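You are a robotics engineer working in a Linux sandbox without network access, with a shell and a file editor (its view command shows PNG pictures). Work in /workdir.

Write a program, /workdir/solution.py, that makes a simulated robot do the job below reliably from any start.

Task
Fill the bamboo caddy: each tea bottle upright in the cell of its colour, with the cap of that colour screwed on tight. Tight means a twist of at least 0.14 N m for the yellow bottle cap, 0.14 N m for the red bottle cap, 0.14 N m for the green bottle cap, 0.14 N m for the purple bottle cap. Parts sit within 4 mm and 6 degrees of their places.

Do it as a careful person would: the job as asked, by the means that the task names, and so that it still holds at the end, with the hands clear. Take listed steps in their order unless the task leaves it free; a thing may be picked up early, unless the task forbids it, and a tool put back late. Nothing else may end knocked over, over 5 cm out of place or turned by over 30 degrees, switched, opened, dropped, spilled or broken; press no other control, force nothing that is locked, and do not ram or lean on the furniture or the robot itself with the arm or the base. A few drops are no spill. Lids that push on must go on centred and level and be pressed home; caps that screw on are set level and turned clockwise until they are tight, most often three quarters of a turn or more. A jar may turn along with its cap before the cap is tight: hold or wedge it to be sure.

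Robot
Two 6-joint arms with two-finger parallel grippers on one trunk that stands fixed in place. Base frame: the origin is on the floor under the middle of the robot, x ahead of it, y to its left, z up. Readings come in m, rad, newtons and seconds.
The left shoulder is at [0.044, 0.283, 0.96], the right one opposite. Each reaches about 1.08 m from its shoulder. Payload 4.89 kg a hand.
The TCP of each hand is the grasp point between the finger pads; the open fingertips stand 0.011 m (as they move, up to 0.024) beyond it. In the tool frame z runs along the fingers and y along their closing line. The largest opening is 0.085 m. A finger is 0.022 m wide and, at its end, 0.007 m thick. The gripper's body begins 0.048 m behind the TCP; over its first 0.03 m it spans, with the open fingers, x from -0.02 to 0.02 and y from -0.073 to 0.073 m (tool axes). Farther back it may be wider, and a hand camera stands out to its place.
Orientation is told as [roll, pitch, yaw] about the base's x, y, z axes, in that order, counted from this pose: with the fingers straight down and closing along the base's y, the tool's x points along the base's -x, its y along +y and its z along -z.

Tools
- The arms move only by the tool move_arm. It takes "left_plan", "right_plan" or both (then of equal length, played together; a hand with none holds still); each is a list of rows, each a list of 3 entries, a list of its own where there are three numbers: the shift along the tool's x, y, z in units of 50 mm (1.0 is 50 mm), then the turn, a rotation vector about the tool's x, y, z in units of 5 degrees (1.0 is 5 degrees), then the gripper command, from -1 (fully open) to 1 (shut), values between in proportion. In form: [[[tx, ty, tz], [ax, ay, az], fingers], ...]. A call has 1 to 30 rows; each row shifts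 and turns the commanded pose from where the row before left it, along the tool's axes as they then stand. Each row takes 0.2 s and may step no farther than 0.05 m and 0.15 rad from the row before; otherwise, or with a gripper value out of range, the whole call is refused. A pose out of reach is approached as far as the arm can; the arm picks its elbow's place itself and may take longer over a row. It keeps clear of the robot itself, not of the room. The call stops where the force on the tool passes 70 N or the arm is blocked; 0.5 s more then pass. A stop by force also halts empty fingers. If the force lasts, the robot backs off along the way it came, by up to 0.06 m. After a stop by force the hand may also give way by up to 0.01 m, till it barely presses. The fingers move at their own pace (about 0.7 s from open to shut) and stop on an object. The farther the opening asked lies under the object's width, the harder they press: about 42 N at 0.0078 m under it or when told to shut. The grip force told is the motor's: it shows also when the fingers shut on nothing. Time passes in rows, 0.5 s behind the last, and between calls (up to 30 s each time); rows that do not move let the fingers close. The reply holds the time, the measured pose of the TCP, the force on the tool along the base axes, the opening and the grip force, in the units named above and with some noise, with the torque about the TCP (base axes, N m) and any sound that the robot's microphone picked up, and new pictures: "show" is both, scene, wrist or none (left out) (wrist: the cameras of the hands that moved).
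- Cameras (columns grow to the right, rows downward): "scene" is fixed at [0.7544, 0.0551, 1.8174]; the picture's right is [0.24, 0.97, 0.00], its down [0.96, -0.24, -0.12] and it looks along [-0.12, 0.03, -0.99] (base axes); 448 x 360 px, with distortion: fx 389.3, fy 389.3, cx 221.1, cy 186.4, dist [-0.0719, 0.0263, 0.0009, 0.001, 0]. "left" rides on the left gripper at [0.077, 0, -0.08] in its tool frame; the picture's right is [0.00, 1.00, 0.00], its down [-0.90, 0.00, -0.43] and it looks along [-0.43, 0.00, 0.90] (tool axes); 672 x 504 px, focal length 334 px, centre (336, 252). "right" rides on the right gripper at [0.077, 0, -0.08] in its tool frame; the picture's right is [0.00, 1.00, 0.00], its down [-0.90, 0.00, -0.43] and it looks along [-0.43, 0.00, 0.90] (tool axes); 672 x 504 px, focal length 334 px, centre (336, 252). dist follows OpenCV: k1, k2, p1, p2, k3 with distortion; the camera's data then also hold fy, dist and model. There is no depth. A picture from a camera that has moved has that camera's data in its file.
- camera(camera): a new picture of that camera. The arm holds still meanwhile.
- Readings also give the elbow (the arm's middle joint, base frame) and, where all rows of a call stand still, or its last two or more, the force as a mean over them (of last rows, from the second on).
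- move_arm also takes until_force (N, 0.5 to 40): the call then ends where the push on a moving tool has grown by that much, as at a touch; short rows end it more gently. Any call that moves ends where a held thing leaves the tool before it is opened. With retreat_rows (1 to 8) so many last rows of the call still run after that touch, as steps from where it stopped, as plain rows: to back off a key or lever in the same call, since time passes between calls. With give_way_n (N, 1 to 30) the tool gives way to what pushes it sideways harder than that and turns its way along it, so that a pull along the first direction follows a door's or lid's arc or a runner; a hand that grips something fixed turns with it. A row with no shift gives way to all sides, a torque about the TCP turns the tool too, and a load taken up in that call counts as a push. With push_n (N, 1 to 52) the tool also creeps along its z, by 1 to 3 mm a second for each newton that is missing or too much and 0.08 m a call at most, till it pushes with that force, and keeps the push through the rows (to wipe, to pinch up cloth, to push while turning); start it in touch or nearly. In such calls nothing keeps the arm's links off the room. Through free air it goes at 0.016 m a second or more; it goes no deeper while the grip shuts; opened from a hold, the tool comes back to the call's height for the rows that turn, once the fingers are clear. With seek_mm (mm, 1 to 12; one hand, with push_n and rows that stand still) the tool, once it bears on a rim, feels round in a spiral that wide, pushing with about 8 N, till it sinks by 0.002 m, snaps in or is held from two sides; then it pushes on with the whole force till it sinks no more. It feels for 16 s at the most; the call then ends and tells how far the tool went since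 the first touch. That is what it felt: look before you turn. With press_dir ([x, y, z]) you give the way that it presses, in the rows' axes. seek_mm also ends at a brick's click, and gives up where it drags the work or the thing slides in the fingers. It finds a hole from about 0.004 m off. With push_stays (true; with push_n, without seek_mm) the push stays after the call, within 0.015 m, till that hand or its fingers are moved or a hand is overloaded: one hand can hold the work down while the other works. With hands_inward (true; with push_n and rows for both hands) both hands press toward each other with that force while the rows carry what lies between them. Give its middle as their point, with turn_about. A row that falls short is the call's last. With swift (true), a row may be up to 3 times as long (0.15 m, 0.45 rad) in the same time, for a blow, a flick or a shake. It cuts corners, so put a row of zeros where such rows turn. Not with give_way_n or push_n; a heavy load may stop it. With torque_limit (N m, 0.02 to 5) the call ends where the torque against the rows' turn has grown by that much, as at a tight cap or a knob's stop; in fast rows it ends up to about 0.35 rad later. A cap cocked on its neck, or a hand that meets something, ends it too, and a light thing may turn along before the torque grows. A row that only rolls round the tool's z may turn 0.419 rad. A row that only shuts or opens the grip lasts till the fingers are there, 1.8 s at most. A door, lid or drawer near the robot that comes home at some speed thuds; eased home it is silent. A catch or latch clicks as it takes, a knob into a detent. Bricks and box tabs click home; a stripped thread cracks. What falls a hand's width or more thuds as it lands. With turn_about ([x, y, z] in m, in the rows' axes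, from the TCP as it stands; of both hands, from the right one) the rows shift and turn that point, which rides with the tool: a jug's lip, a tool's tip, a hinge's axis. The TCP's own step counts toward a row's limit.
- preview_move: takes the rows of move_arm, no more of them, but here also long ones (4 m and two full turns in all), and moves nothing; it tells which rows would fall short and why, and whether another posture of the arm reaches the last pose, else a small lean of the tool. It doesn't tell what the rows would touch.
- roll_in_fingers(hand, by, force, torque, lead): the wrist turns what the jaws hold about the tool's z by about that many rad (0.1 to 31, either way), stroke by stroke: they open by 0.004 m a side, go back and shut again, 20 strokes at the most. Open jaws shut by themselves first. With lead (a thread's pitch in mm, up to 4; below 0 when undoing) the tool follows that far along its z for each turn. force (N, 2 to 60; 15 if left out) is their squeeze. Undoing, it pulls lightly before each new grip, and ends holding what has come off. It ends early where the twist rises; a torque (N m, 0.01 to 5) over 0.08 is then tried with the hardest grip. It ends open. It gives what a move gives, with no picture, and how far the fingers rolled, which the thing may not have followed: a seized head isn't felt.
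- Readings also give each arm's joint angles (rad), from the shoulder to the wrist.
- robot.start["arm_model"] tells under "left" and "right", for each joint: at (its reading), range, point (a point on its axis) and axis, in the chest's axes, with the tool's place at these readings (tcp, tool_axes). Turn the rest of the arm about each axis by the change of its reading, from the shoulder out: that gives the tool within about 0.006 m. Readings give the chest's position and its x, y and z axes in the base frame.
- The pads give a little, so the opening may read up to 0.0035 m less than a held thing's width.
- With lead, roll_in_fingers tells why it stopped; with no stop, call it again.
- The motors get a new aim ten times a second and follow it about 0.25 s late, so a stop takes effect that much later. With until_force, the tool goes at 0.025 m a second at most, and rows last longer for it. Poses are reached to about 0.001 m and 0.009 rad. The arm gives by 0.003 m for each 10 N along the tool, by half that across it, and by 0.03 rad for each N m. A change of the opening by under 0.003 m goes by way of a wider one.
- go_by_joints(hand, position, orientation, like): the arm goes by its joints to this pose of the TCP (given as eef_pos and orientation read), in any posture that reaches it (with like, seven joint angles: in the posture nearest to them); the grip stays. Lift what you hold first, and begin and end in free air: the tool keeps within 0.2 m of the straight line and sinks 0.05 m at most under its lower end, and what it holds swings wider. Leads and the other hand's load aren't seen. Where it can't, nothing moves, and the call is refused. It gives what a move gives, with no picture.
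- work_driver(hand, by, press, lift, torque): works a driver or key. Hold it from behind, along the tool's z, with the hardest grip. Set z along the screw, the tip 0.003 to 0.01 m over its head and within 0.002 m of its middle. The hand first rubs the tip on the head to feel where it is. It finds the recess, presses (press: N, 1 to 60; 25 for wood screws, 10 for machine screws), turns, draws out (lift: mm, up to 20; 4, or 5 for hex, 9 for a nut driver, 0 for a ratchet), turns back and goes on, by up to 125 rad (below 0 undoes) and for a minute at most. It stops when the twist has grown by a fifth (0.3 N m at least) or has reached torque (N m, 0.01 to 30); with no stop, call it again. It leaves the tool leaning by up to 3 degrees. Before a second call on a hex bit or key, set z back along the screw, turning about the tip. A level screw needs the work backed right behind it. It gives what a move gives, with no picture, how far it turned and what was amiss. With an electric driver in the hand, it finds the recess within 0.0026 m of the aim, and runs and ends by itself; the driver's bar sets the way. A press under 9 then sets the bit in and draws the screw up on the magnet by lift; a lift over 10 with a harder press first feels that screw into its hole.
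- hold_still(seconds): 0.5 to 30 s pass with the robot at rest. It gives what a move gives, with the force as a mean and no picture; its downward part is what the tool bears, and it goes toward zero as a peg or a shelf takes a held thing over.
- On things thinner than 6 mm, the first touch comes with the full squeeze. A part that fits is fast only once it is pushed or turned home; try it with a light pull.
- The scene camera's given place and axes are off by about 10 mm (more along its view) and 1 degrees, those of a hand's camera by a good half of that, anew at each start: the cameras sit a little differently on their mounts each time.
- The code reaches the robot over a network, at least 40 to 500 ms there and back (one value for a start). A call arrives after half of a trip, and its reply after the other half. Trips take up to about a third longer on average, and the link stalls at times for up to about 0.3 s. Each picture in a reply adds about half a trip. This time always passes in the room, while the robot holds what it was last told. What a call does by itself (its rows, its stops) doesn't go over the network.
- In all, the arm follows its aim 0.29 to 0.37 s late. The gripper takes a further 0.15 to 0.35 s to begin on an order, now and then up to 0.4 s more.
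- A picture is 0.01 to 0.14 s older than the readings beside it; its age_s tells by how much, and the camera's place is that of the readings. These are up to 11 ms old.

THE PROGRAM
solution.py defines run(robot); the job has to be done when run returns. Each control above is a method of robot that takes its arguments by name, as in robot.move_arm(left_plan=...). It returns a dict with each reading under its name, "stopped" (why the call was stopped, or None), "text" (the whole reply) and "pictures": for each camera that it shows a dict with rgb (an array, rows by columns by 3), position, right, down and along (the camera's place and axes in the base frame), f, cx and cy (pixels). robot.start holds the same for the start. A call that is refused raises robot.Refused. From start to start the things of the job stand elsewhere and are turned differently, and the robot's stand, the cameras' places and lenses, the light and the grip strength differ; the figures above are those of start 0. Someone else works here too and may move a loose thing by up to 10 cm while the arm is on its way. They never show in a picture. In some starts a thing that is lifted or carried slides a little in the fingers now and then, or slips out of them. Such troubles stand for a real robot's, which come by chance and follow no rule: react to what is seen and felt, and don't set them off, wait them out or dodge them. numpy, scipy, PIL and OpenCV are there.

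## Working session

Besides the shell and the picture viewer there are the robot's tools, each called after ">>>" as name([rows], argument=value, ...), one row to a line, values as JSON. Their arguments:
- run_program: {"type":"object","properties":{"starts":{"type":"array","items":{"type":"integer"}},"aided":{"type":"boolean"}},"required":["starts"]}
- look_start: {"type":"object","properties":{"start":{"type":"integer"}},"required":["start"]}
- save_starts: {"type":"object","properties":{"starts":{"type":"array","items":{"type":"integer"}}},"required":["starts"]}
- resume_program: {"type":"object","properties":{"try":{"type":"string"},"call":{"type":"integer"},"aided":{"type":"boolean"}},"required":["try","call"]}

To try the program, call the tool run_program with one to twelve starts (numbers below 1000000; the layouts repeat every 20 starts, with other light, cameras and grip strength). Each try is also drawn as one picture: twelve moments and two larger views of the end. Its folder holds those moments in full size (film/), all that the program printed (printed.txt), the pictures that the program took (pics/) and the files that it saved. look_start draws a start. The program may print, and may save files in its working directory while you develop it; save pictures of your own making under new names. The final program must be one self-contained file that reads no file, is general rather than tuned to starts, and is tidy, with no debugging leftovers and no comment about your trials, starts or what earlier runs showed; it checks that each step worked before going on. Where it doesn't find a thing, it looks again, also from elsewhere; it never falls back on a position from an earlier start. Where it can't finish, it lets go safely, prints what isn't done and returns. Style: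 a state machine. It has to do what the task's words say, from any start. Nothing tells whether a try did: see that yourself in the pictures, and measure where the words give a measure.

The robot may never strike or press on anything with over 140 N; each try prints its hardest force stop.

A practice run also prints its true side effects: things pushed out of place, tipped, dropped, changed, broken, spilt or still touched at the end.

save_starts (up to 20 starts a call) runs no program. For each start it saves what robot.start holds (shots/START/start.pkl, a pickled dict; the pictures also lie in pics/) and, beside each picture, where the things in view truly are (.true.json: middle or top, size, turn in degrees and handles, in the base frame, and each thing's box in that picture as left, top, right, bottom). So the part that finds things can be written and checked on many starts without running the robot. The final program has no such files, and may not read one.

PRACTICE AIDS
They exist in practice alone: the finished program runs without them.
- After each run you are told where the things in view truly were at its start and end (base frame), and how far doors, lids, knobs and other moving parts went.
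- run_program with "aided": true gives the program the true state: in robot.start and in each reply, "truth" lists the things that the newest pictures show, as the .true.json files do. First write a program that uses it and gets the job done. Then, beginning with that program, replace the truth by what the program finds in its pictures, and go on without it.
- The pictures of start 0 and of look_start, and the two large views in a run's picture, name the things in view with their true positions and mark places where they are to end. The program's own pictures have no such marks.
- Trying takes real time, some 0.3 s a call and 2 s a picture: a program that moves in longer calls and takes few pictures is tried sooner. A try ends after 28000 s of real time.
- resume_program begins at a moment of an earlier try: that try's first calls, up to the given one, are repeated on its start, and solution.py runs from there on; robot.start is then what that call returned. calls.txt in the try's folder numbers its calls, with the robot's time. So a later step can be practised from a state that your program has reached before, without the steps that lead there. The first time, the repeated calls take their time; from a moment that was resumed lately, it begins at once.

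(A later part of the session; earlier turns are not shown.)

View /workdir/dev/sheet0.png

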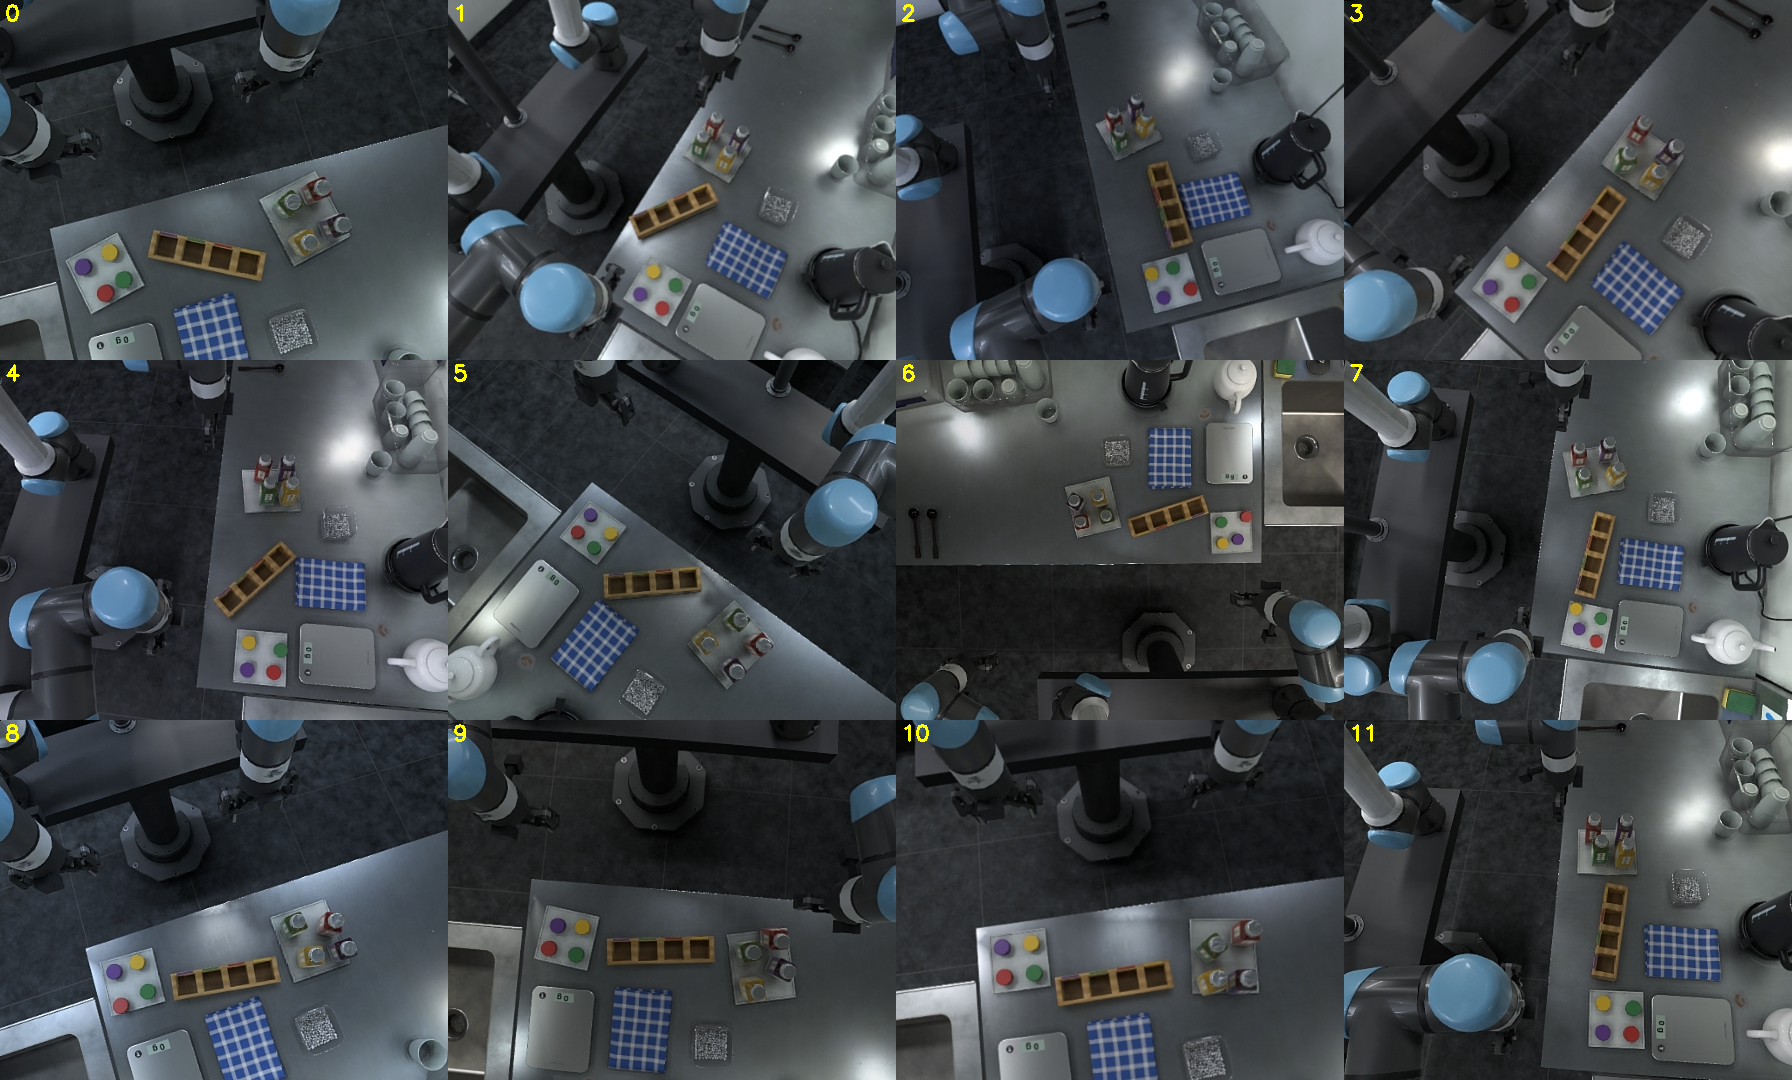

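View /workdir/dev/sheet1.png

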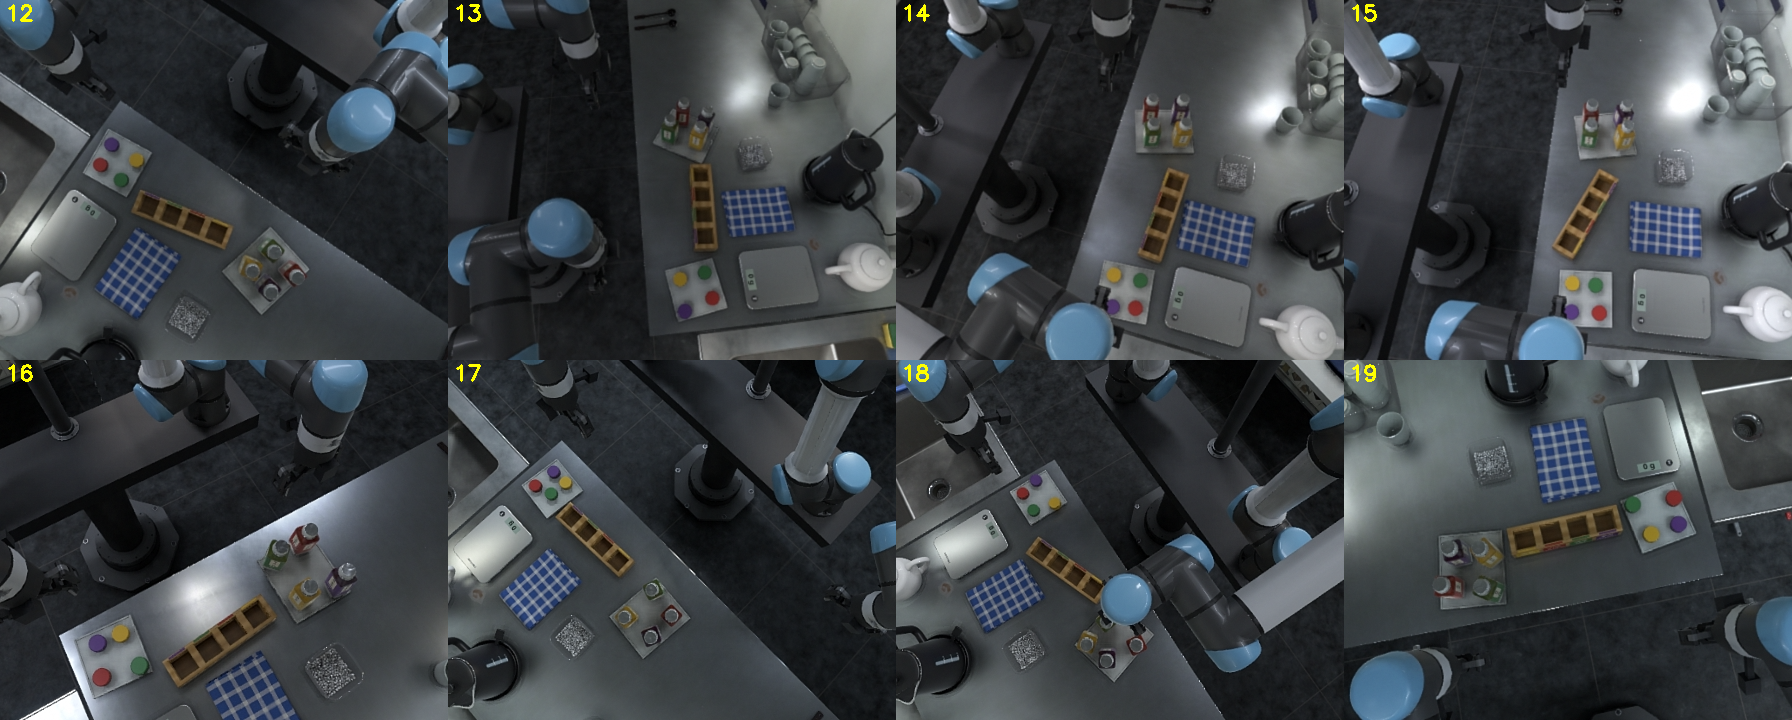

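```bash
cd /workdir; cat > dev/crop.py <<'E'
import pickle, json, numpy as np, cv2
from PIL import Image
out=[]
for i,c,name in [(2,'right','bamboo bottle caddy'),(19,'right','bamboo bottle caddy'),(15,'left','bamboo bottle caddy'),(10,'left','bottle board'),(18,'left','bottle board'),(16,'right','cap board')]:
    s=pickle.load(open(f'shots/{i}/start.pkl','rb'))
    im=s['pictures'][c]['rgb']
    th={t['name']:t for t in json.load(open(f'shots/{i}/pics/000_{c}.true.json'))['things']}
    if name not in th: out.append(np.zeros((480,600,3),np.uint8)); continue
    l,t,r,b=th[name]['box']; cx=(l+r)//2; cy=(t+b)//2+(15 if 'bottle board'==name else 0)
    cr=cv2.getRectSubPix(im,(250,200),(cx,cy))
    out.append(cv2.resize(cr,(600,480),interpolation=cv2.INTER_CUBIC))
Image.fromarray(np.vstack([np.hstack(out[:3]),np.hstack(out[3:])])).save('dev/v.png')
E
python3 dev/crop.py
```

```text
(no output)
```

View /workdir/dev/v.png

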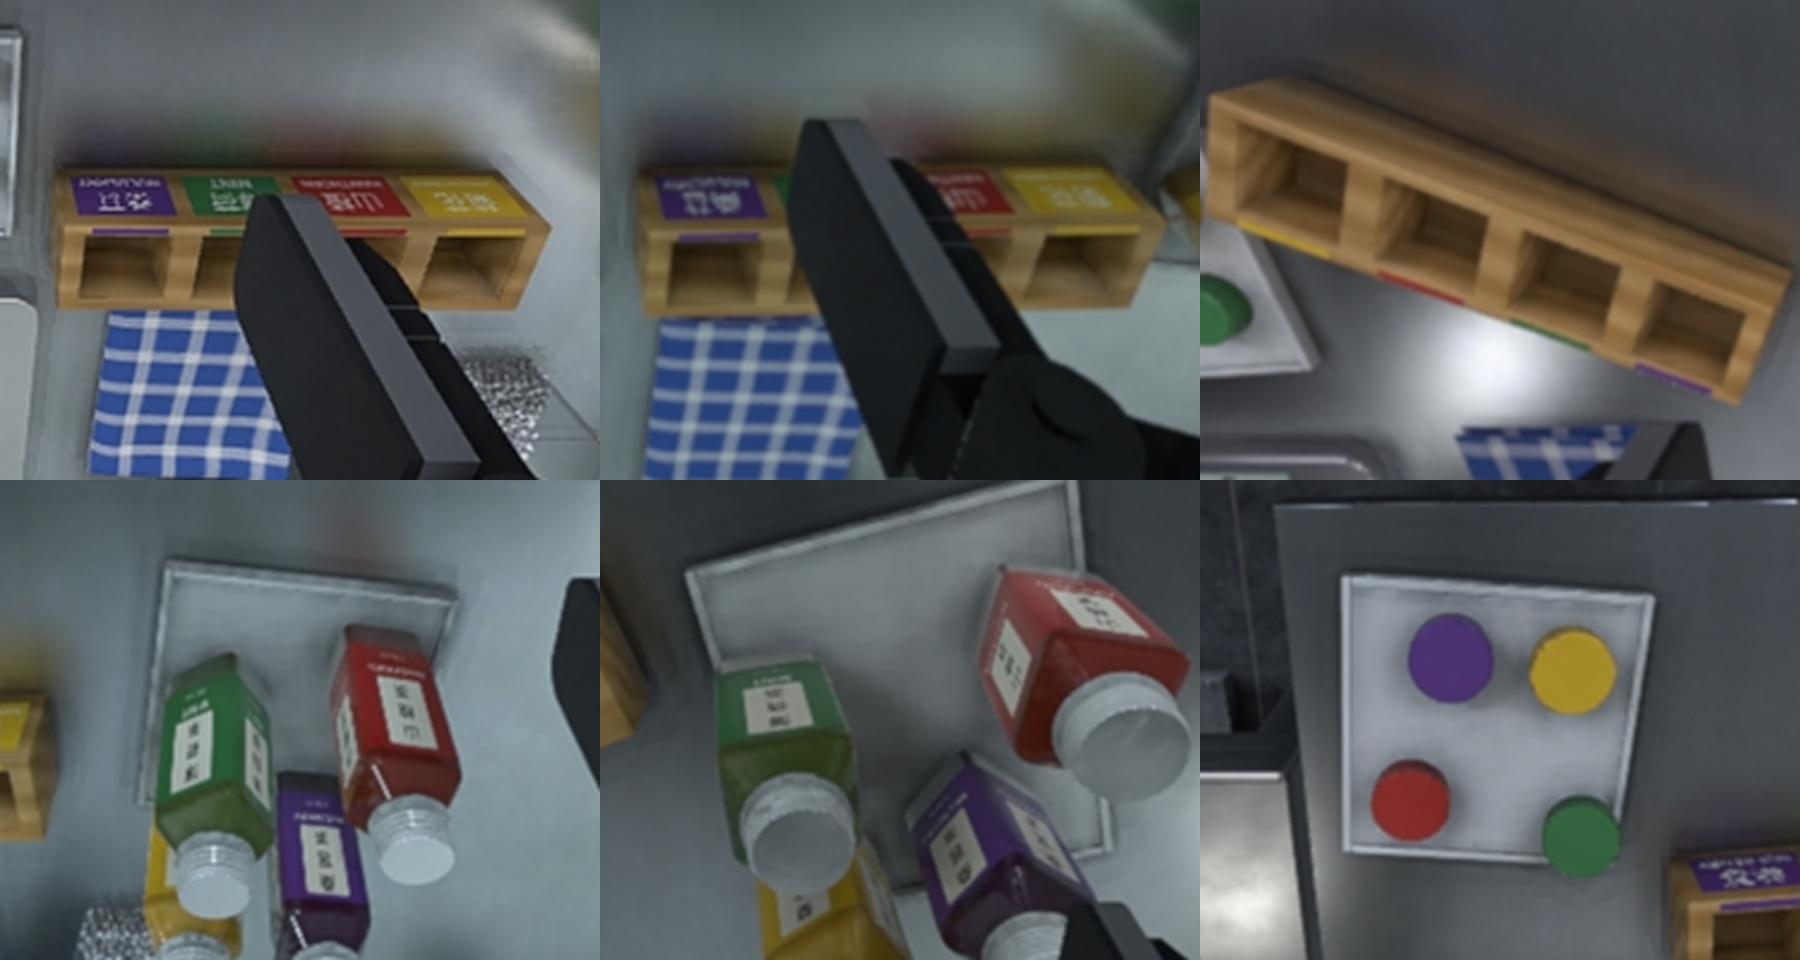

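```bash
cd /workdir; cat > dev/base.py <<'E'
import pickle, math
import numpy as np
from scipy.spatial.transform import Rotation as Rot
R0 = np.diag([-1.0, 1.0, -1.0])
def rot(yaw=0.0, pitch=0.0, roll=0.0):
    return Rot.from_euler('xyz', [roll, pitch, yaw]).as_matrix() @ R0
def pose(r, h):
    return np.array(r[h+'_eef_pos']), Rot.from_euler('xyz', r[h+'_orientation']).as_matrix() @ R0
def grip(w): return float(np.clip(1 - 2*w/0.085, -1, 1))
def rows(p, R, q, S, g, step=0.045, turn=0.14):
    rv = Rot.from_matrix(R.T @ S).as_rotvec()
    n = max(1, math.ceil(np.linalg.norm(q-p)/step), math.ceil(np.linalg.norm(rv)/turn))
    d = Rot.from_rotvec(rv/n).as_matrix(); out=[]
    for i in range(n):
        out.append([list(R.T @ (q-p)/n/0.05), list(np.degrees(rv/n)/5), g]); R = R @ d
    return out
class Dev:
    def __init__(s, robot):
        s.robot=robot; s.r=robot.start; s.g={'left':-1.0,'right':-1.0}; s.log=[]
        s.truth={}; s.note(s.r)
    def note(s, r):
        s.r=r
        for t in r.get('truth') or []: s.truth[t['name']]=t
        return r
    def go(s, h, q, S=None, g=None, step=0.045, turn=0.14, still=0, quiet=False, **kw):
        p,R=pose(s.r,h); S=R if S is None else S; q=np.array(q,float)
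        if g is not None: s.g[h]=g
        pl=rows(p,R,q,S,s.g[h],step,turn)+[[[0,0,0],[0,0,0],s.g[h]]]*still
        while pl:
            r=s.note(s.robot.move_arm(**{h+'_plan':pl[:30]},**kw)); pl=pl[30:]
            if r['stopped']: break
        p,R=pose(r,h)
        if not quiet: print(h,'t',r['clock'],'err',((p-q)*1000).round(1),np.degrees(Rot.from_matrix(R@S.T).as_rotvec()).round(2),'F',r[h+'_contact_force'],r[h+'_moment'],'w',r[h+'_width'],r[h+'_gripper_force'],r['stopped'])
        return r
    def shot(s,h,tag=''):
        r=s.note(s.robot.camera(camera=h))
        s.log.append(dict(tag=tag,hand=h,r=r)); return r
    def save(s): pickle.dump(s.log,open('log.pkl','wb'))
E
cat > dev/e1.py <<'E'
def run(robot):
    d=Dev(robot)
    print(robot.start.keys())
    T=dict(d.truth)
    c=np.array(T['bamboo bottle caddy']['centre']); 
    def view(h,P,height,yaw,tag,pitch=0,ahead=0.2):
        S=rot(yaw,pitch); 
        fwd=np.array([math.cos(yaw),math.sin(yaw),0])
        cam=np.array(P)+[0,0,height]-fwd*ahead*height
        d.go(h,cam-S@np.array([0.077,0,-0.08]),S); r=d.shot(h,tag)
        return r
    top=c+[0,0,0.026]
    r=view('left',top,0.26,0,'caddy'); print(r['text']); print(r.keys())
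    view('left',top,0.26,-1.2,'caddy')
    view('left',top,0.26,1.2,'caddy')
    view('left',top,0.16,0,'caddy')
    d.go('left',pose(d.r,'left')[0]+[0,0,0.1])
    b=np.array(T['bottle board']['centre'])
    view('left',b+[0,0,0.13],0.2,0,'bottles')
    for n in ('mint','chrysanthemum'):
        view('left',np.array(T[n+' tea bottle']['centre'])+[0,0,0.064],0.14,0,n,ahead=0)
    d.go('left',[0.5,0.4,1.15],rot())
    view('right',top,0.26,0,'caddy')
    view('right',top,0.26,-1.2,'caddy')
    view('right',top,0.26,1.2,'caddy')
    view('right',np.array(T['cap board']['centre']),0.2,0,'caps')
    d.save()
E
cat dev/base.py dev/e1.py > solution.py
```

```text
(no output)
```

>>> run_program(starts=[0], aided=true)

```text
start 0: the program crashed; ended at 3 s after 2 calls; force stops 0; side effects: none; picture: runs/003_start0/film.png
truly, at the start (base frame, m): bamboo bottle caddy middle [0.768, 0.039, 0.826], turned -116.0 degrees; chrysanthemum tea bottle middle [0.798, 0.273, 0.872], turned -74.0 degrees; hawthorn tea bottle middle [0.686, 0.337, 0.872], turned -82.0 degrees; mint tea bottle middle [0.7, 0.261, 0.872], turned 24.0 degrees; mulberry tea bottle middle [0.78, 0.357, 0.872], turned -82.0 degrees; yellow bottle cap middle [0.7, -0.195, 0.817], turned -76.0 degrees; red bottle cap middle [0.795, -0.228, 0.817], turned 102.0 degrees; green bottle cap middle [0.774, -0.177, 0.817], turned -76.0 degrees; purple bottle cap middle [0.718, -0.269, 0.817], turned -76.0 degrees; cap board middle [0.746, -0.223, 0.805], turned -76.0 degrees; bottle board middle [0.742, 0.305, 0.805], turned -78.0 degrees
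truly, at the end (base frame, m): bamboo bottle caddy middle [0.768, 0.039, 0.826], turned -116.0 degrees; chrysanthemum tea bottle middle [0.798, 0.273, 0.872], turned -74.0 degrees; hawthorn tea bottle middle [0.686, 0.337, 0.872], turned -82.0 degrees; mint tea bottle middle [0.7, 0.261, 0.872], turned 24.0 degrees; mulberry tea bottle middle [0.78, 0.357, 0.872], turned -82.0 degrees; yellow bottle cap middle [0.7, -0.195, 0.817], turned -76.0 degrees; red bottle cap middle [0.795, -0.228, 0.817], turned 102.0 degrees; green bottle cap middle [0.774, -0.177, 0.817], turned -76.0 degrees; purple bottle cap middle [0.718, -0.269, 0.817], turned -76.0 degrees; dish cloth middle [0.984, 0.002, 0.803]; rock sugar tub middle [1.0, 0.19, 0.835], turned -87.0 degrees; cap board middle [0.746, -0.223, 0.805], turned -76.0 degrees; bottle board middle [0.742, 0.305, 0.805], turned -78.0 degrees; kitchen scale tare button middle [0.914, -0.27, 0.819], slid to -0.0 (shut 0.0, open 0.002); kitchen scale middle [1.0, -0.215, 0.809], turned -90.0 degrees; kettle switch middle [1.158, 0.028, 0.838], turned to 0.0 degrees (shut 0.0, open 14.0)
truly, parts that move: kitchen scale tare button slides from 0 (shut) to 2 (open) mm: -0 at the start, -0 to -0 on the way, -0 at the end; kettle switch turns from 0 (shut) to 14 (open) degrees: 0 at the start, 0 to 0 on the way, 0 at the end
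dict_keys(['stopped', 'text', 'clock', 'left_eef_pos', 'left_orientation', 'left_contact_force', 'left_moment', 'left_width', 'left_gripper_force', 'left_joint angles', 'left_elbow', 'right_eef_pos', 'right_orientation', 'right_contact_force', 'right_moment', 'right_width', 'right_gripper_force', 'right_joint angles', 'right_elbow', 'chest position', 'chest axes', 'truth', 'pictures', 'arm_model'])
left t 2.6 err [ 1.9 -4.6  0.2] [ 0.11  0.11 -0.  ] F [-0.6, 0.0, -0.4] [0.01, -0.01, 0.01] w 0.0851 0.0 None
taken
dict_keys(['stopped', 'text', 'taken', 'truth', 'pictures'])
Traceback (most recent call last):
  File "solution.py", line 52, in run
    view('left',top,0.26,-1.2,'caddy')
    ~~~~^^^^^^^^^^^^^^^^^^^^^^^^^^^^^^
  File "solution.py", line 48, in view
    d.go(h,cam-S@np.array([0.077,0,-0.08]),S); r=d.shot(h,tag)
    ~~~~^^^^^^^^^^^^^^^^^^^^^^^^^^^^^^^^^^^^^
  File "solution.py", line 26, in go
    p,R=pose(s.r,h); S=R if S is None else S; q=np.array(q,float)
        ~~~~^^^^^^^
  File "solution.py", line 8, in pose
    return np.array(r[h+'_eef_pos']), Rot.from_euler('xyz', r[h+'_orientation']).as_matrix() @ R0
                    ~^^^^^^^^^^^^^^
KeyError: 'left_eef_pos'
```

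```bash
cd /workdir; python3 - <<'E'
s=open('dev/base.py').read()
s=s.replace("        s.r=r\n        for t","        if 'clock' in r: s.r=r\n        for t")
s=s.replace("s.log.append(dict(tag=tag,hand=h,r=r))","s.log.append(dict(tag=tag,hand=h,r=r,last={k:v for k,v in s.r.items() if k!='pictures'}))")
open('dev/base.py','w').write(s)
s=open('dev/e1.py').read()
s=s.replace("d.go(h,cam-S@np.array([0.077,0,-0.08]),S); r=d.shot(h,tag)","q=cam-S@np.array([0.077,0,-0.08]); d.go(h,q,S); d.note(robot.hold_still(seconds=0.5)); print('   after hold',((pose(d.r,h)[0]-q)*1000).round(1)); d.go(h,q,S); r=d.shot(h,tag); p,R=pose(d.r,h); pc=r['pictures'][h]; print('   cam',(R.T@(pc['position']-p)).round(4),(R.T@pc['along']).round(4),(R.T@pc['right']).round(4))")
open('dev/e1.py','w').write(s)
E
cat dev/base.py dev/e1.py > solution.py
```

```text
(no output)
```

>>> run_program(starts=[0], aided=true)

```text
start 0: the program ran to its end; ended at 70 s after 46 calls; force stops 0; side effects: none; picture: runs/004_start0/film.png
truly, at the start (base frame, m): bamboo bottle caddy middle [0.768, 0.039, 0.826], turned -116.0 degrees; chrysanthemum tea bottle middle [0.798, 0.273, 0.872], turned -74.0 degrees; hawthorn tea bottle middle [0.686, 0.337, 0.872], turned -82.0 degrees; mint tea bottle middle [0.7, 0.261, 0.872], turned 24.0 degrees; mulberry tea bottle middle [0.78, 0.357, 0.872], turned -82.0 degrees; yellow bottle cap middle [0.7, -0.195, 0.817], turned -76.0 degrees; red bottle cap middle [0.795, -0.228, 0.817], turned 102.0 degrees; green bottle cap middle [0.774, -0.177, 0.817], turned -76.0 degrees; purple bottle cap middle [0.718, -0.269, 0.817], turned -76.0 degrees; cap board middle [0.746, -0.223, 0.805], turned -76.0 degrees; bottle board middle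 [0.742, 0.305, 0.805], turned -78.0 degrees
truly, at the end (base frame, m): bamboo bottle caddy middle [0.768, 0.039, 0.826], turned -116.0 degrees; chrysanthemum tea bottle middle [0.798, 0.273, 0.872], turned -74.0 degrees; hawthorn tea bottle middle [0.686, 0.337, 0.872], turned -82.0 degrees; mint tea bottle middle [0.7, 0.261, 0.872], turned 24.0 degrees; mulberry tea bottle middle [0.78, 0.357, 0.872], turned -82.0 degrees; yellow bottle cap middle [0.7, -0.195, 0.817], turned -76.0 degrees; red bottle cap middle [0.795, -0.228, 0.817], turned 102.0 degrees; green bottle cap middle [0.774, -0.177, 0.817], turned -76.0 degrees; purple bottle cap middle [0.718, -0.269, 0.817], turned -76.0 degrees; cap board middle [0.746, -0.223, 0.805], turned -76.0 degrees; kitchen scale tare button middle [0.914, -0.27, 0.819], slid to -0.0 (shut 0.0, open 0.002); kitchen scale middle [1.0, -0.215, 0.809], turned -90.0 degrees; dish cloth middle [0.984, 0.002, 0.803]; bottle board middle [0.742, 0.305, 0.805], turned -78.0 degrees
truly, parts that move: kitchen scale tare button slides from 0 (shut) to 2 (open) mm: -0 at the start, -0 to -0 on the way, -0 at the end; kettle switch turns from 0 (shut) to 14 (open) degrees: 0 at the start, 0 to 0 on the way, 0 at the end
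2 None
left t 28.5 err [ 3.6 -1.4 -1. ] [-0.4   0.17 -0.4 ] F [0.5, 0.4, 0.0] [-0.04, -0.04, 0.01] w 0.0851 0.1 None
   after hold [ 3.7 -1.4 -1.1]
left t 31.0 err [-0.4  0.9 -0.2] [ 0.11 -0.29  0.06] F [0.5, -0.8, -0.4] [0.0, -0.01, 0.01] w 0.0851 0.0 None
   cam [ 0.0775  0.0011 -0.0801] [-4.300e-01  1.000e-04  9.029e-01] [2.e-04 1.e+00 1.e-04]
left t 32.9 err [-0.6  2.5 -1. ] [0.29 0.17 0.11] F [-0.3, 0.6, -0.7] [0.02, -0.02, -0.03] w 0.0851 0.0 None
   after hold [-0.5  2.7 -0.9]
left t 35.4 err [-0.2 -0.2 -0.9] [-0.29 -0.17  0.11] F [-0.4, 0.6, -0.6] [-0.02, 0.03, 0.02] w 0.0851 0.0 None
   cam [ 0.0773  0.0012 -0.0798] [-4.283e-01  2.000e-04  9.037e-01] [-8.e-04  1.e+00 -5.e-04]
left t 37.4 err [ 0.9 -4.4  1.9] [-0.17 -0.    0.11] F [0.7, 0.4, 0.8] [0.02, 0.01, 0.04] w 0.0851 0.2 None
   after hold [ 0.8 -4.3  1.8]
left t 39.9 err [-1.   0.1 -0. ] [0.4  0.29 0.11] F [-0.1, 0.1, -0.9] [0.04, 0.0, 0.0] w 0.0851 0.1 None
   cam [ 0.0773  0.0015 -0.0798] [-0.4302 -0.0012  0.9027] [-8.e-04  1.e+00  9.e-04]
left t 44.2 err [ 0.7  2.  -1.6] [-0.17  0.   -0.4 ] F [0.2, -0.5, -0.2] [0.05, -0.02, -0.01] w 0.0851 0.1 None
right t 47.2 err [-1.2 -1.7  0.5] [ 0.   -0.11  0.  ] F [-0.8, 0.4, -0.6] [0.02, -0.02, 0.03] w 0.085 0.1 None
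   after hold [-1.3 -1.6  0.1]
right t 49.7 err [-0.1 -0.7 -0.2] [0. 0. 0.] F [-1.3, -0.6, 0.3] [0.0, 0.03, 0.0] w 0.085 0.1 None
   cam [ 0.0776 -0.0011 -0.0812] [-4.300e-01 -2.000e-04  9.029e-01] [-9.e-04  1.e+00 -2.e-04]
right t 52.9 err [ 1.6  0.7 -1.8] [-0.06  0.16  0.06] F [0.3, 0.0, 1.0] [-0.02, 0.01, 0.0] w 0.085 0.0 None
   after hold [ 1.7  0.6 -1.7]
right t 55.4 err [-0.1  1.3  0.6] [-0.04  0.11  0.11] F [-0.2, -0.1, 0.3] [0.0, -0.04, -0.06] w 0.085 0.1 None
   cam [ 0.0763 -0.0012 -0.0815] [-0.4302 -0.0013  0.9028] [-6.0e-04  1.0e+00  1.1e-03]
right t 60.5 err [ 0.8 -0.8  0.1] [ 0.23 -0.21 -0.06] F [0.3, 0.8, -0.3] [0.01, -0.02, 0.03] w 0.085 0.1 None
   after hold [ 0.8 -1.   0.2]
right t 63.1 err [-0.8  0.7  0.3] [-0.26 -0.02 -0.11] F [0.1, -0.7, 0.3] [0.0, -0.02, -0.01] w 0.085 0.1 None
   cam [ 0.0789 -0.0003 -0.0817] [-4.302e-01 -1.000e-04  9.027e-01] [-1.3e-03  1.0e+00 -5.0e-04]
right t 66.4 err [-0.2  0.5 -0.6] [-0.    0.11  0.23] F [0.2, -0.1, -0.5] [0.01, 0.03, 0.03] w 0.085 0.0 None
   after hold [-0.9  0.9 -0.6]
right t 68.8 err [ 0.9 -0.6 -0. ] [ 0.29 -0.   -0.29] F [-0.5, 0.4, -0.2] [0.01, 0.0, 0.04] w 0.085 0.0 None
   cam [ 0.0776 -0.0013 -0.0814] [-4.307e-01 -3.000e-04  9.026e-01] [-2.e-03  1.e+00 -6.e-04]
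```

```bash
cd /workdir; ls runs/004_start0 runs/004_start0/pics; head -22 runs/004_start0/printed.txt; head -20 runs/004_start0/calls.txt; cat > dev/mont.py <<'E'
import sys, numpy as np, cv2
from PIL import Image
def mont(ims, cols=3, out='dev/v.png', scale=1.0):
    ims=[cv2.resize(i,None,fx=scale,fy=scale,interpolation=cv2.INTER_AREA if scale<1 else cv2.INTER_CUBIC) for i in ims]
    h=max(i.shape[0] for i in ims); w=max(i.shape[1] for i in ims)
    ims=[cv2.copyMakeBorder(i,0,h-i.shape[0],0,w-i.shape[1],0) for i in ims]
    while len(ims)%cols: ims.append(np.zeros_like(ims[0]))
    Image.fromarray(np.vstack([np.hstack(ims[i:i+cols]) for i in range(0,len(ims),cols)])).save(out)
if __name__=='__main__':
    mont([np.array(Image.open(f).convert('RGB')) for f in sys.argv[3:]],int(sys.argv[1]),scale=float(sys.argv[2]))
E
python3 -c "
import pickle,sys; sys.path.insert(0,'dev')
from mont import *
L=pickle.load(open('runs/004_start0/log.pkl','rb'))
mont([L[i]['r']['pictures'][L[i]['hand']]['rgb'] for i in (0,2,3,4,5,10)],3,scale=0.9)
"
```

```text
runs/004_start0:
calls.txt
film
film.png
log.pkl
pics
printed.txt
solution.py

runs/004_start0/pics:
000_left.json
000_left.png
000_right.json
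000_right.png
000_scene.json
000_scene.png
005_left.json
005_left.png
010_left.json
010_left.png
015_left.json
015_left.png
020_left.json
020_left.png
026_left.json
026_left.png
031_left.json
031_left.png
036_left.json
036_left.png
042_right.json
042_right.png
047_right.json
047_right.png
052_right.json
052_right.png
057_right.json
057_right.png
dict_keys(['stopped', 'text', 'clock', 'left_eef_pos', 'left_orientation', 'left_contact_force', 'left_moment', 'left_width', 'left_gripper_force', 'left_joint angles', 'left_elbow', 'right_eef_pos', 'right_orientation', 'right_contact_force', 'right_moment', 'right_width', 'right_gripper_force', 'right_joint angles', 'right_elbow', 'chest position', 'chest axes', 'truth', 'pictures', 'arm_model'])
left t 2.6 err [ 1.7 -4.7  0.3] [ 0.11  0.11 -0.  ] F [-0.7, -0.1, -0.4] [0.02, -0.01, 0.01] w 0.0851 0.0 None
   after hold [ 1.9 -4.5  0.2]
left t 5.1 err [-0.5  1.9  0. ] [0. 0. 0.] F [0.1, -1.2, -0.2] [0.03, 0.01, -0.02] w 0.0851 0.1 None
   cam [ 0.0772  0.0014 -0.0798] [-4.299e-01 -8.000e-04  9.029e-01] [-1.1e-03  1.0e+00  3.0e-04]
taken
dict_keys(['stopped', 'text', 'taken', 'truth', 'pictures'])
left t 8.4 err [-1.8  2.8 -1. ] [ 0.05  0.02 -0.23] F [-0.3, -0.7, 0.1] [0.0, -0.01, -0.01] w 0.0851 0.0 None
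   after hold [-1.7  2.9 -1.1]
left t 10.9 err [ 0.7 -1.1  0.7] [ 0.11  0.04 -0.06] F [0.6, -0.2, -0.4] [-0.01, -0.04, -0.02] w 0.0851 0.1 None
   cam [ 0.0784 -0.0001 -0.0795] [-0.4308 -0.0018  0.9025] [-0.0015  1.      0.0013]
left t 15.9 err [0.8 0.7 0. ] [-0.06 -0.16  0.17] F [0.4, 0.0, -0.3] [0.0, -0.03, 0.05] w 0.0851 0.1 None
   after hold [0.3 0.5 0.7]
left t 18.4 err [-0.6  0.9 -0.2] [-0.06 -0.16  0.06] F [0.2, -0.9, 0.1] [0.0, 0.01, 0.02] w 0.0851 0.0 None
   cam [ 0.0761  0.0008 -0.0799] [-4.302e-01 -3.000e-04  9.028e-01] [-1.3e-03  1.0e+00 -4.0e-04]
left t 21.7 err [-1.3  0.9 -0.9] [ 0.17  0.29 -0.4 ] F [0.6, -0.1, -0.1] [-0.01, -0.01, 0.02] w 0.0851 0.0 None
   after hold [-1.3  0.9 -0.7]
left t 24.2 err [ 0.  -1.  -0.5] [ 0.   -0.23  0.29] F [-0.3, -0.4, 1.2] [-0.01, -0.01, -0.04] w 0.0851 0.0 None
   cam [ 0.0776  0.0009 -0.0807] [-4.294e-01 -4.000e-04  9.031e-01] [-1.7e-03  1.0e+00 -3.0e-04]
left t 26.3 err [-0.3  0.7  3.7] [-0.   -0.   -0.06] F [-0.6, 0.6, -0.2] [0.02, -0.03, 0.0] w 0.0851 0.2 None
left t 28.5 err [ 3.6 -1.4 -1. ] [-0.4   0.17 -0.4 ] F [0.5, 0.4, 0.0] [-0.04, -0.04, 0.01] w 0.0851 0.1 None
   after hold [ 3.7 -1.4 -1.1]
1 2.6 s move_arm
2 4.0 s hold_still
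3 5.1 s move_arm
4 5.5 s camera
5 8.4 s move_arm
6 9.7 s hold_still
7 10.9 s move_arm
8 11.2 s camera
9 15.9 s move_arm
10 17.3 s hold_still
11 18.4 s move_arm
12 18.8 s camera
13 21.7 s move_arm
14 23.0 s hold_still
15 24.2 s move_arm
16 24.5 s camera
17 26.3 s move_arm
18 28.5 s move_arm
19 29.8 s hold_still
20 31.0 s move_arm
```

View /workdir/dev/v.png

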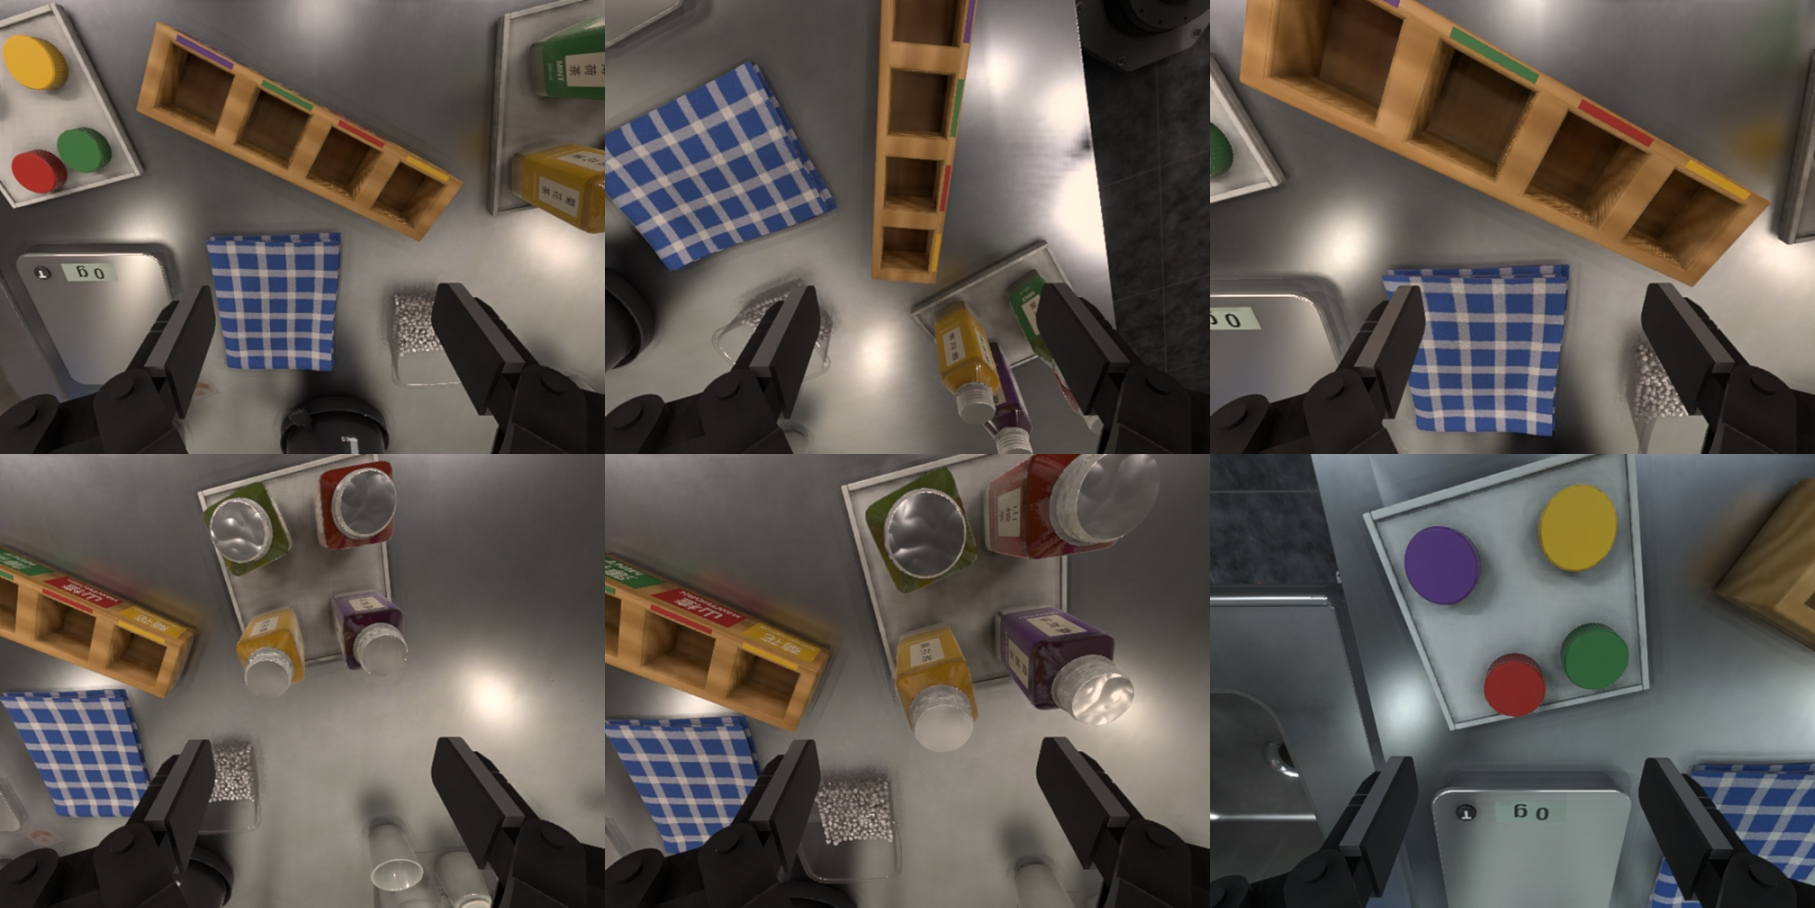

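```bash
cd /workdir; cat > dev/e2.py <<'E'
def run(robot):
    d=Dev(robot); h='left'
    c,C=pose(d.r,h)
    def mv(q,S,tag='',**kw):
        nonlocal c,C
        q=np.array(q,float)
        p0,P0=pose(d.r,h)
        r=d.note(robot.move_arm(left_plan=rows(c,C,q,S,-1.0,**kw))); c,C=q,S
        p,R=pose(r,h)
        print(tag,'err',((p-q)*1000).round(1),np.degrees(Rot.from_matrix(R@S.T).as_rotvec()).round(2),r['left_joint angles'],r['stopped'])
    mv(c,C,'zero');mv(c,C,'zero')
    A=np.array([0.75,0.25,1.08]); B=np.array([0.7,0.1,1.1])
    mv(A,rot(),'A'); mv(c,C,'zero'); mv(c,C,'zero');mv(c,C,'zero')
    for k in range(4): mv(c+[0.001,0,0],C,'+x')
    for k in range(4): mv(c-[0.001,0,0],C,'-x')
    for k in range(4): mv(c+[0,0.001,0],C,'+y')
    for k in range(4): mv(c-[0,0.001,0],C,'-y')
    for k in range(3): mv(c-[0,0,0.01],C,'-z')
    for k in range(3): mv(c+[0,0,0.01],C,'+z')
    for k in range(2):
        mv(B,rot(0.5),'B'); mv(A,rot(),'A')
    mv(B,rot(0.5),'B slow',step=0.01,turn=0.03); mv(A,rot(),'A slow',step=0.01,turn=0.03)
    mv(A,rot(1.5),'yaw'); mv(A,rot(-1.5),'yaw');  mv(A,rot(0),'yaw')
    mv(A,rot(0,0.4),'pitch'); mv(A,rot(0,0,0.4),'roll'); mv(A,rot(0),'back')
    print(d.r['text'])
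E
cat dev/base.py dev/e2.py > solution.py
```

```text
(no output)
```

>>> run_program(starts=[0], aided=true)

```text
start 0: the program ran to its end; ended at 66 s after 40 calls; force stops 0; side effects: none; picture: runs/005_start0/film.png
truly, at the start (base frame, m): bamboo bottle caddy middle [0.768, 0.039, 0.826], turned -116.0 degrees; chrysanthemum tea bottle middle [0.798, 0.273, 0.872], turned -74.0 degrees; hawthorn tea bottle middle [0.686, 0.337, 0.872], turned -82.0 degrees; mint tea bottle middle [0.7, 0.261, 0.872], turned 24.0 degrees; mulberry tea bottle middle [0.78, 0.357, 0.872], turned -82.0 degrees; yellow bottle cap middle [0.7, -0.195, 0.817], turned -76.0 degrees; red bottle cap middle [0.795, -0.228, 0.817], turned 102.0 degrees; green bottle cap middle [0.774, -0.177, 0.817], turned -76.0 degrees; purple bottle cap middle [0.718, -0.269, 0.817], turned -76.0 degrees; cap board middle [0.746, -0.223, 0.805], turned -76.0 degrees; bottle board middle [0.742, 0.305, 0.805], turned -78.0 degrees
truly, at the end (base frame, m): bamboo bottle caddy middle [0.768, 0.039, 0.826], turned -116.0 degrees; chrysanthemum tea bottle middle [0.798, 0.273, 0.872], turned -74.0 degrees; hawthorn tea bottle middle [0.686, 0.337, 0.872], turned -82.0 degrees; mint tea bottle middle [0.7, 0.261, 0.872], turned 24.0 degrees; mulberry tea bottle middle [0.78, 0.357, 0.872], turned -82.0 degrees; yellow bottle cap middle [0.7, -0.195, 0.817], turned -76.0 degrees; red bottle cap middle [0.795, -0.228, 0.817], turned 102.0 degrees; green bottle cap middle [0.774, -0.177, 0.817], turned -76.0 degrees; purple bottle cap middle [0.718, -0.269, 0.817], turned -76.0 degrees; bottle board middle [0.742, 0.305, 0.805], turned -78.0 degrees; rock sugar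 tub middle [1.0, 0.19, 0.835], turned -87.0 degrees; cap board middle [0.746, -0.223, 0.805], turned -76.0 degrees; dish cloth middle [0.984, 0.002, 0.803]
1.599, 1.571, 0.051] None
-z err [ 0.6  0.1 -0.6] [0. 0. 0.] [0.052, 0.51, 0.0, 1.112, 1.621, 1.571, 0.052] None
-z err [ 0.6  0.2 -0.9] [0. 0. 0.] [0.052, 0.51, 0.0, 1.136, 1.646, 1.571, 0.052] None
-z err [ 0.6  0.2 -1.1] [0. 0. 0.] [0.052, 0.513, 0.0, 1.159, 1.67, 1.571, 0.052] None
+z err [-0.2  0.2 -0.9] [0. 0. 0.] [0.051, 0.508, 0.0, 1.14, 1.649, 1.571, 0.051] None
+z err [-0.2  1.2  0.6] [0. 0. 0.] [0.051, 0.506, 0.0, 1.115, 1.621, 1.571, 0.051] None
+z err [ 0.9  0.9 -0.3] [0. 0. 0.] [0.051, 0.508, 0.0, 1.087, 1.595, 1.571, 0.051] None
B err [ 2.3 -0.1 -0.1] [-0.1  -0.05 -0.06] [0.274, 0.524, 0.0, 1.011, 1.536, 1.571, 0.775] None
A err [ 1.3 -2.2 -3. ] [-0.11 -0.    0.11] [0.054, 0.511, 0.0, 1.089, 1.6, 1.571, 0.056] None
B err [ 4.7 -0.4 -2.8] [ 0.16 -0.05  0.06] [0.274, 0.532, 0.0, 1.005, 1.538, 1.573, 0.775] None
A err [ 1.  -1.1 -2.9] [ 0.    0.11 -0.06] [0.054, 0.51, 0.0, 1.091, 1.6, 1.571, 0.052] None
B slow err [-0.4  0.9  1. ] [ 0.05 -0.1  -0.06] [0.274, 0.518, 0.0, 1.018, 1.536, 1.573, 0.775] None
A slow err [1.9 0.3 0.1] [-0.23  0.17 -0.11] [0.051, 0.511, 0.0, 1.08, 1.588, 1.567, 0.049] None
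yaw err [-0.5  1.1 -0.4] [-0.11  0.01 -0.17] [0.049, 0.504, 0.0, 1.093, 1.597, 1.569, 1.548] None
yaw err [-0.5 -0.7 -0.1] [-0.02  0.23 -0.06] [0.052, 0.506, 0.0, 1.087, 1.59, 1.571, -1.447] None
yaw err [ 0.6  0.3 -0.5] [-0.11  0.11  0.11] [0.051, 0.508, 0.0, 1.087, 1.595, 1.569, 0.052] None
pitch err [-0.1  0.7 -1. ] [ 0.05 -0.11  0.09] [0.045, 0.848, 0.0, 0.464, 0.916, 1.555, 0.044] None
roll err [-0.3  0.1  0.3] [-0.23  0.29  0.17] [0.182, 0.588, 0.0, 0.988, 1.494, 1.958, 0.201] None
back err [-0.6  0.1 -0.1] [0.06 0.29 0.11] [0.052, 0.508, 0.0, 1.086, 1.588, 1.573, 0.054] None
clock: 66.3
left_eef_pos: [0.7494, 0.2501, 1.0799]
left_orientation: [0.001, 0.005, 0.002]
left_contact_force: [-0.3, 1.2, -0.2]
left_moment: [0.0, -0.01, 0.0]
left_width: 0.0851
left_gripper_force: 0.1
left_joint angles: [0.052, 0.508, 0.0, 1.086, 1.588, 1.573, 0.054]
left_elbow: [0.2646, 0.4045, 1.3321]
right_eef_pos: [0.5418, -0.1427, 1.1552]
right_orientation: [0.0, 0.0, 0.0]
right_contact_force: [-0.1, 0.1, -0.2]
right_moment: [0.0, 0.0, -0.01]
right_width: 0.085
right_gripper_force: 0.0
right_joint angles: [0.278, 0.113, 0.0, 1.421, 1.532, 1.571, 0.278]
right_elbow: [0.1004, -0.3988, 1.3832]
left joints allow a turn about the tool's z of: [2.967, -2.967]
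chest position: [-0.0001, 0.0, 0.96]
chest axes: [[1.0, 0.0001, 0.0001], [-0.0001, 1.0, 0.0], [-0.0001, 0.0, 1.0]]
```

```bash
cd /workdir; head -24 runs/005_start0/printed.txt
```

```text
zero err [ 0.   0.  -0.1] [0. 0. 0.] [0.119, -0.052, 0.0, 1.592, 1.539, 1.571, 0.119] None
zero err [ 0.   0.  -0.1] [0. 0. 0.] [0.119, -0.052, 0.0, 1.592, 1.539, 1.571, 0.119] None
A err [ 0.1  0.4 -4. ] [0.   0.23 0.  ] [0.051, 0.51, 0.0, 1.094, 1.6, 1.571, 0.051] None
zero err [ 0.   0.5 -4.1] [0. 0. 0.] [0.051, 0.506, 0.0, 1.1, 1.606, 1.571, 0.051] None
zero err [ 0.   0.5 -4.1] [0. 0. 0.] [0.051, 0.506, 0.0, 1.1, 1.606, 1.571, 0.051] None
zero err [ 0.   0.5 -4.1] [0. 0. 0.] [0.051, 0.506, 0.0, 1.1, 1.606, 1.571, 0.051] None
+x err [ 0.3  0.1 -3.2] [0. 0. 0.] [0.051, 0.51, 0.0, 1.091, 1.6, 1.571, 0.051] None
+x err [ 0.3  0.  -2.1] [0. 0. 0.] [0.052, 0.511, 0.0, 1.086, 1.597, 1.571, 0.052] None
+x err [ 0.4 -0.2 -1.9] [0. 0. 0.] [0.052, 0.515, 0.0, 1.08, 1.595, 1.571, 0.052] None
+x err [-0.9 -0.1 -0.7] [0. 0. 0.] [0.052, 0.515, 0.0, 1.079, 1.593, 1.571, 0.052] None
-x err [-0.7  0.3 -0.9] [0. 0. 0.] [0.051, 0.511, 0.0, 1.082, 1.595, 1.571, 0.051] None
-x err [-0.4  1.1 -0.1] [0. 0. 0.] [0.051, 0.51, 0.0, 1.086, 1.595, 1.571, 0.051] None
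-x err [-0.4  1.4 -1.2] [0. 0. 0.] [0.049, 0.506, 0.0, 1.091, 1.597, 1.571, 0.049] None
-x err [0.3 0.3 0.1] [0. 0. 0.] [0.051, 0.506, 0.0, 1.087, 1.595, 1.571, 0.051] None
+y err [-0.4  0.8  0.1] [0. 0. 0.] [0.049, 0.504, 0.0, 1.093, 1.597, 1.571, 0.049] None
+y err [ 0.1  1.3 -0.1] [0. 0. 0.] [0.047, 0.504, 0.0, 1.093, 1.597, 1.571, 0.047] None
+y err [ 0.1  0.4 -0.1] [0. 0. 0.] [0.047, 0.504, 0.0, 1.093, 1.597, 1.571, 0.047] None
+y err [-0.7 -0.3  0.1] [0. 0. 0.] [0.047, 0.501, 0.0, 1.096, 1.597, 1.571, 0.047] None
-y err [-0.9 -0.3  0. ] [0. 0. 0.] [0.049, 0.501, 0.0, 1.096, 1.597, 1.571, 0.049] None
-y err [-0.9  0.7  0. ] [0. 0. 0.] [0.049, 0.501, 0.0, 1.096, 1.597, 1.571, 0.049] None
-y err [-0.3  0.3 -0.5] [0. 0. 0.] [0.051, 0.504, 0.0, 1.093, 1.597, 1.571, 0.051] None
-y err [-0.8  0.3 -1.3] [0. 0. 0.] [0.051, 0.504, 0.0, 1.094, 1.599, 1.571, 0.051] None
-z err [ 0.6  0.1 -0.6] [0. 0. 0.] [0.052, 0.51, 0.0, 1.112, 1.621, 1.571, 0.052] None
-z err [ 0.6  0.2 -0.9] [0. 0. 0.] [0.052, 0.51, 0.0, 1.136, 1.646, 1.571, 0.052] None
```

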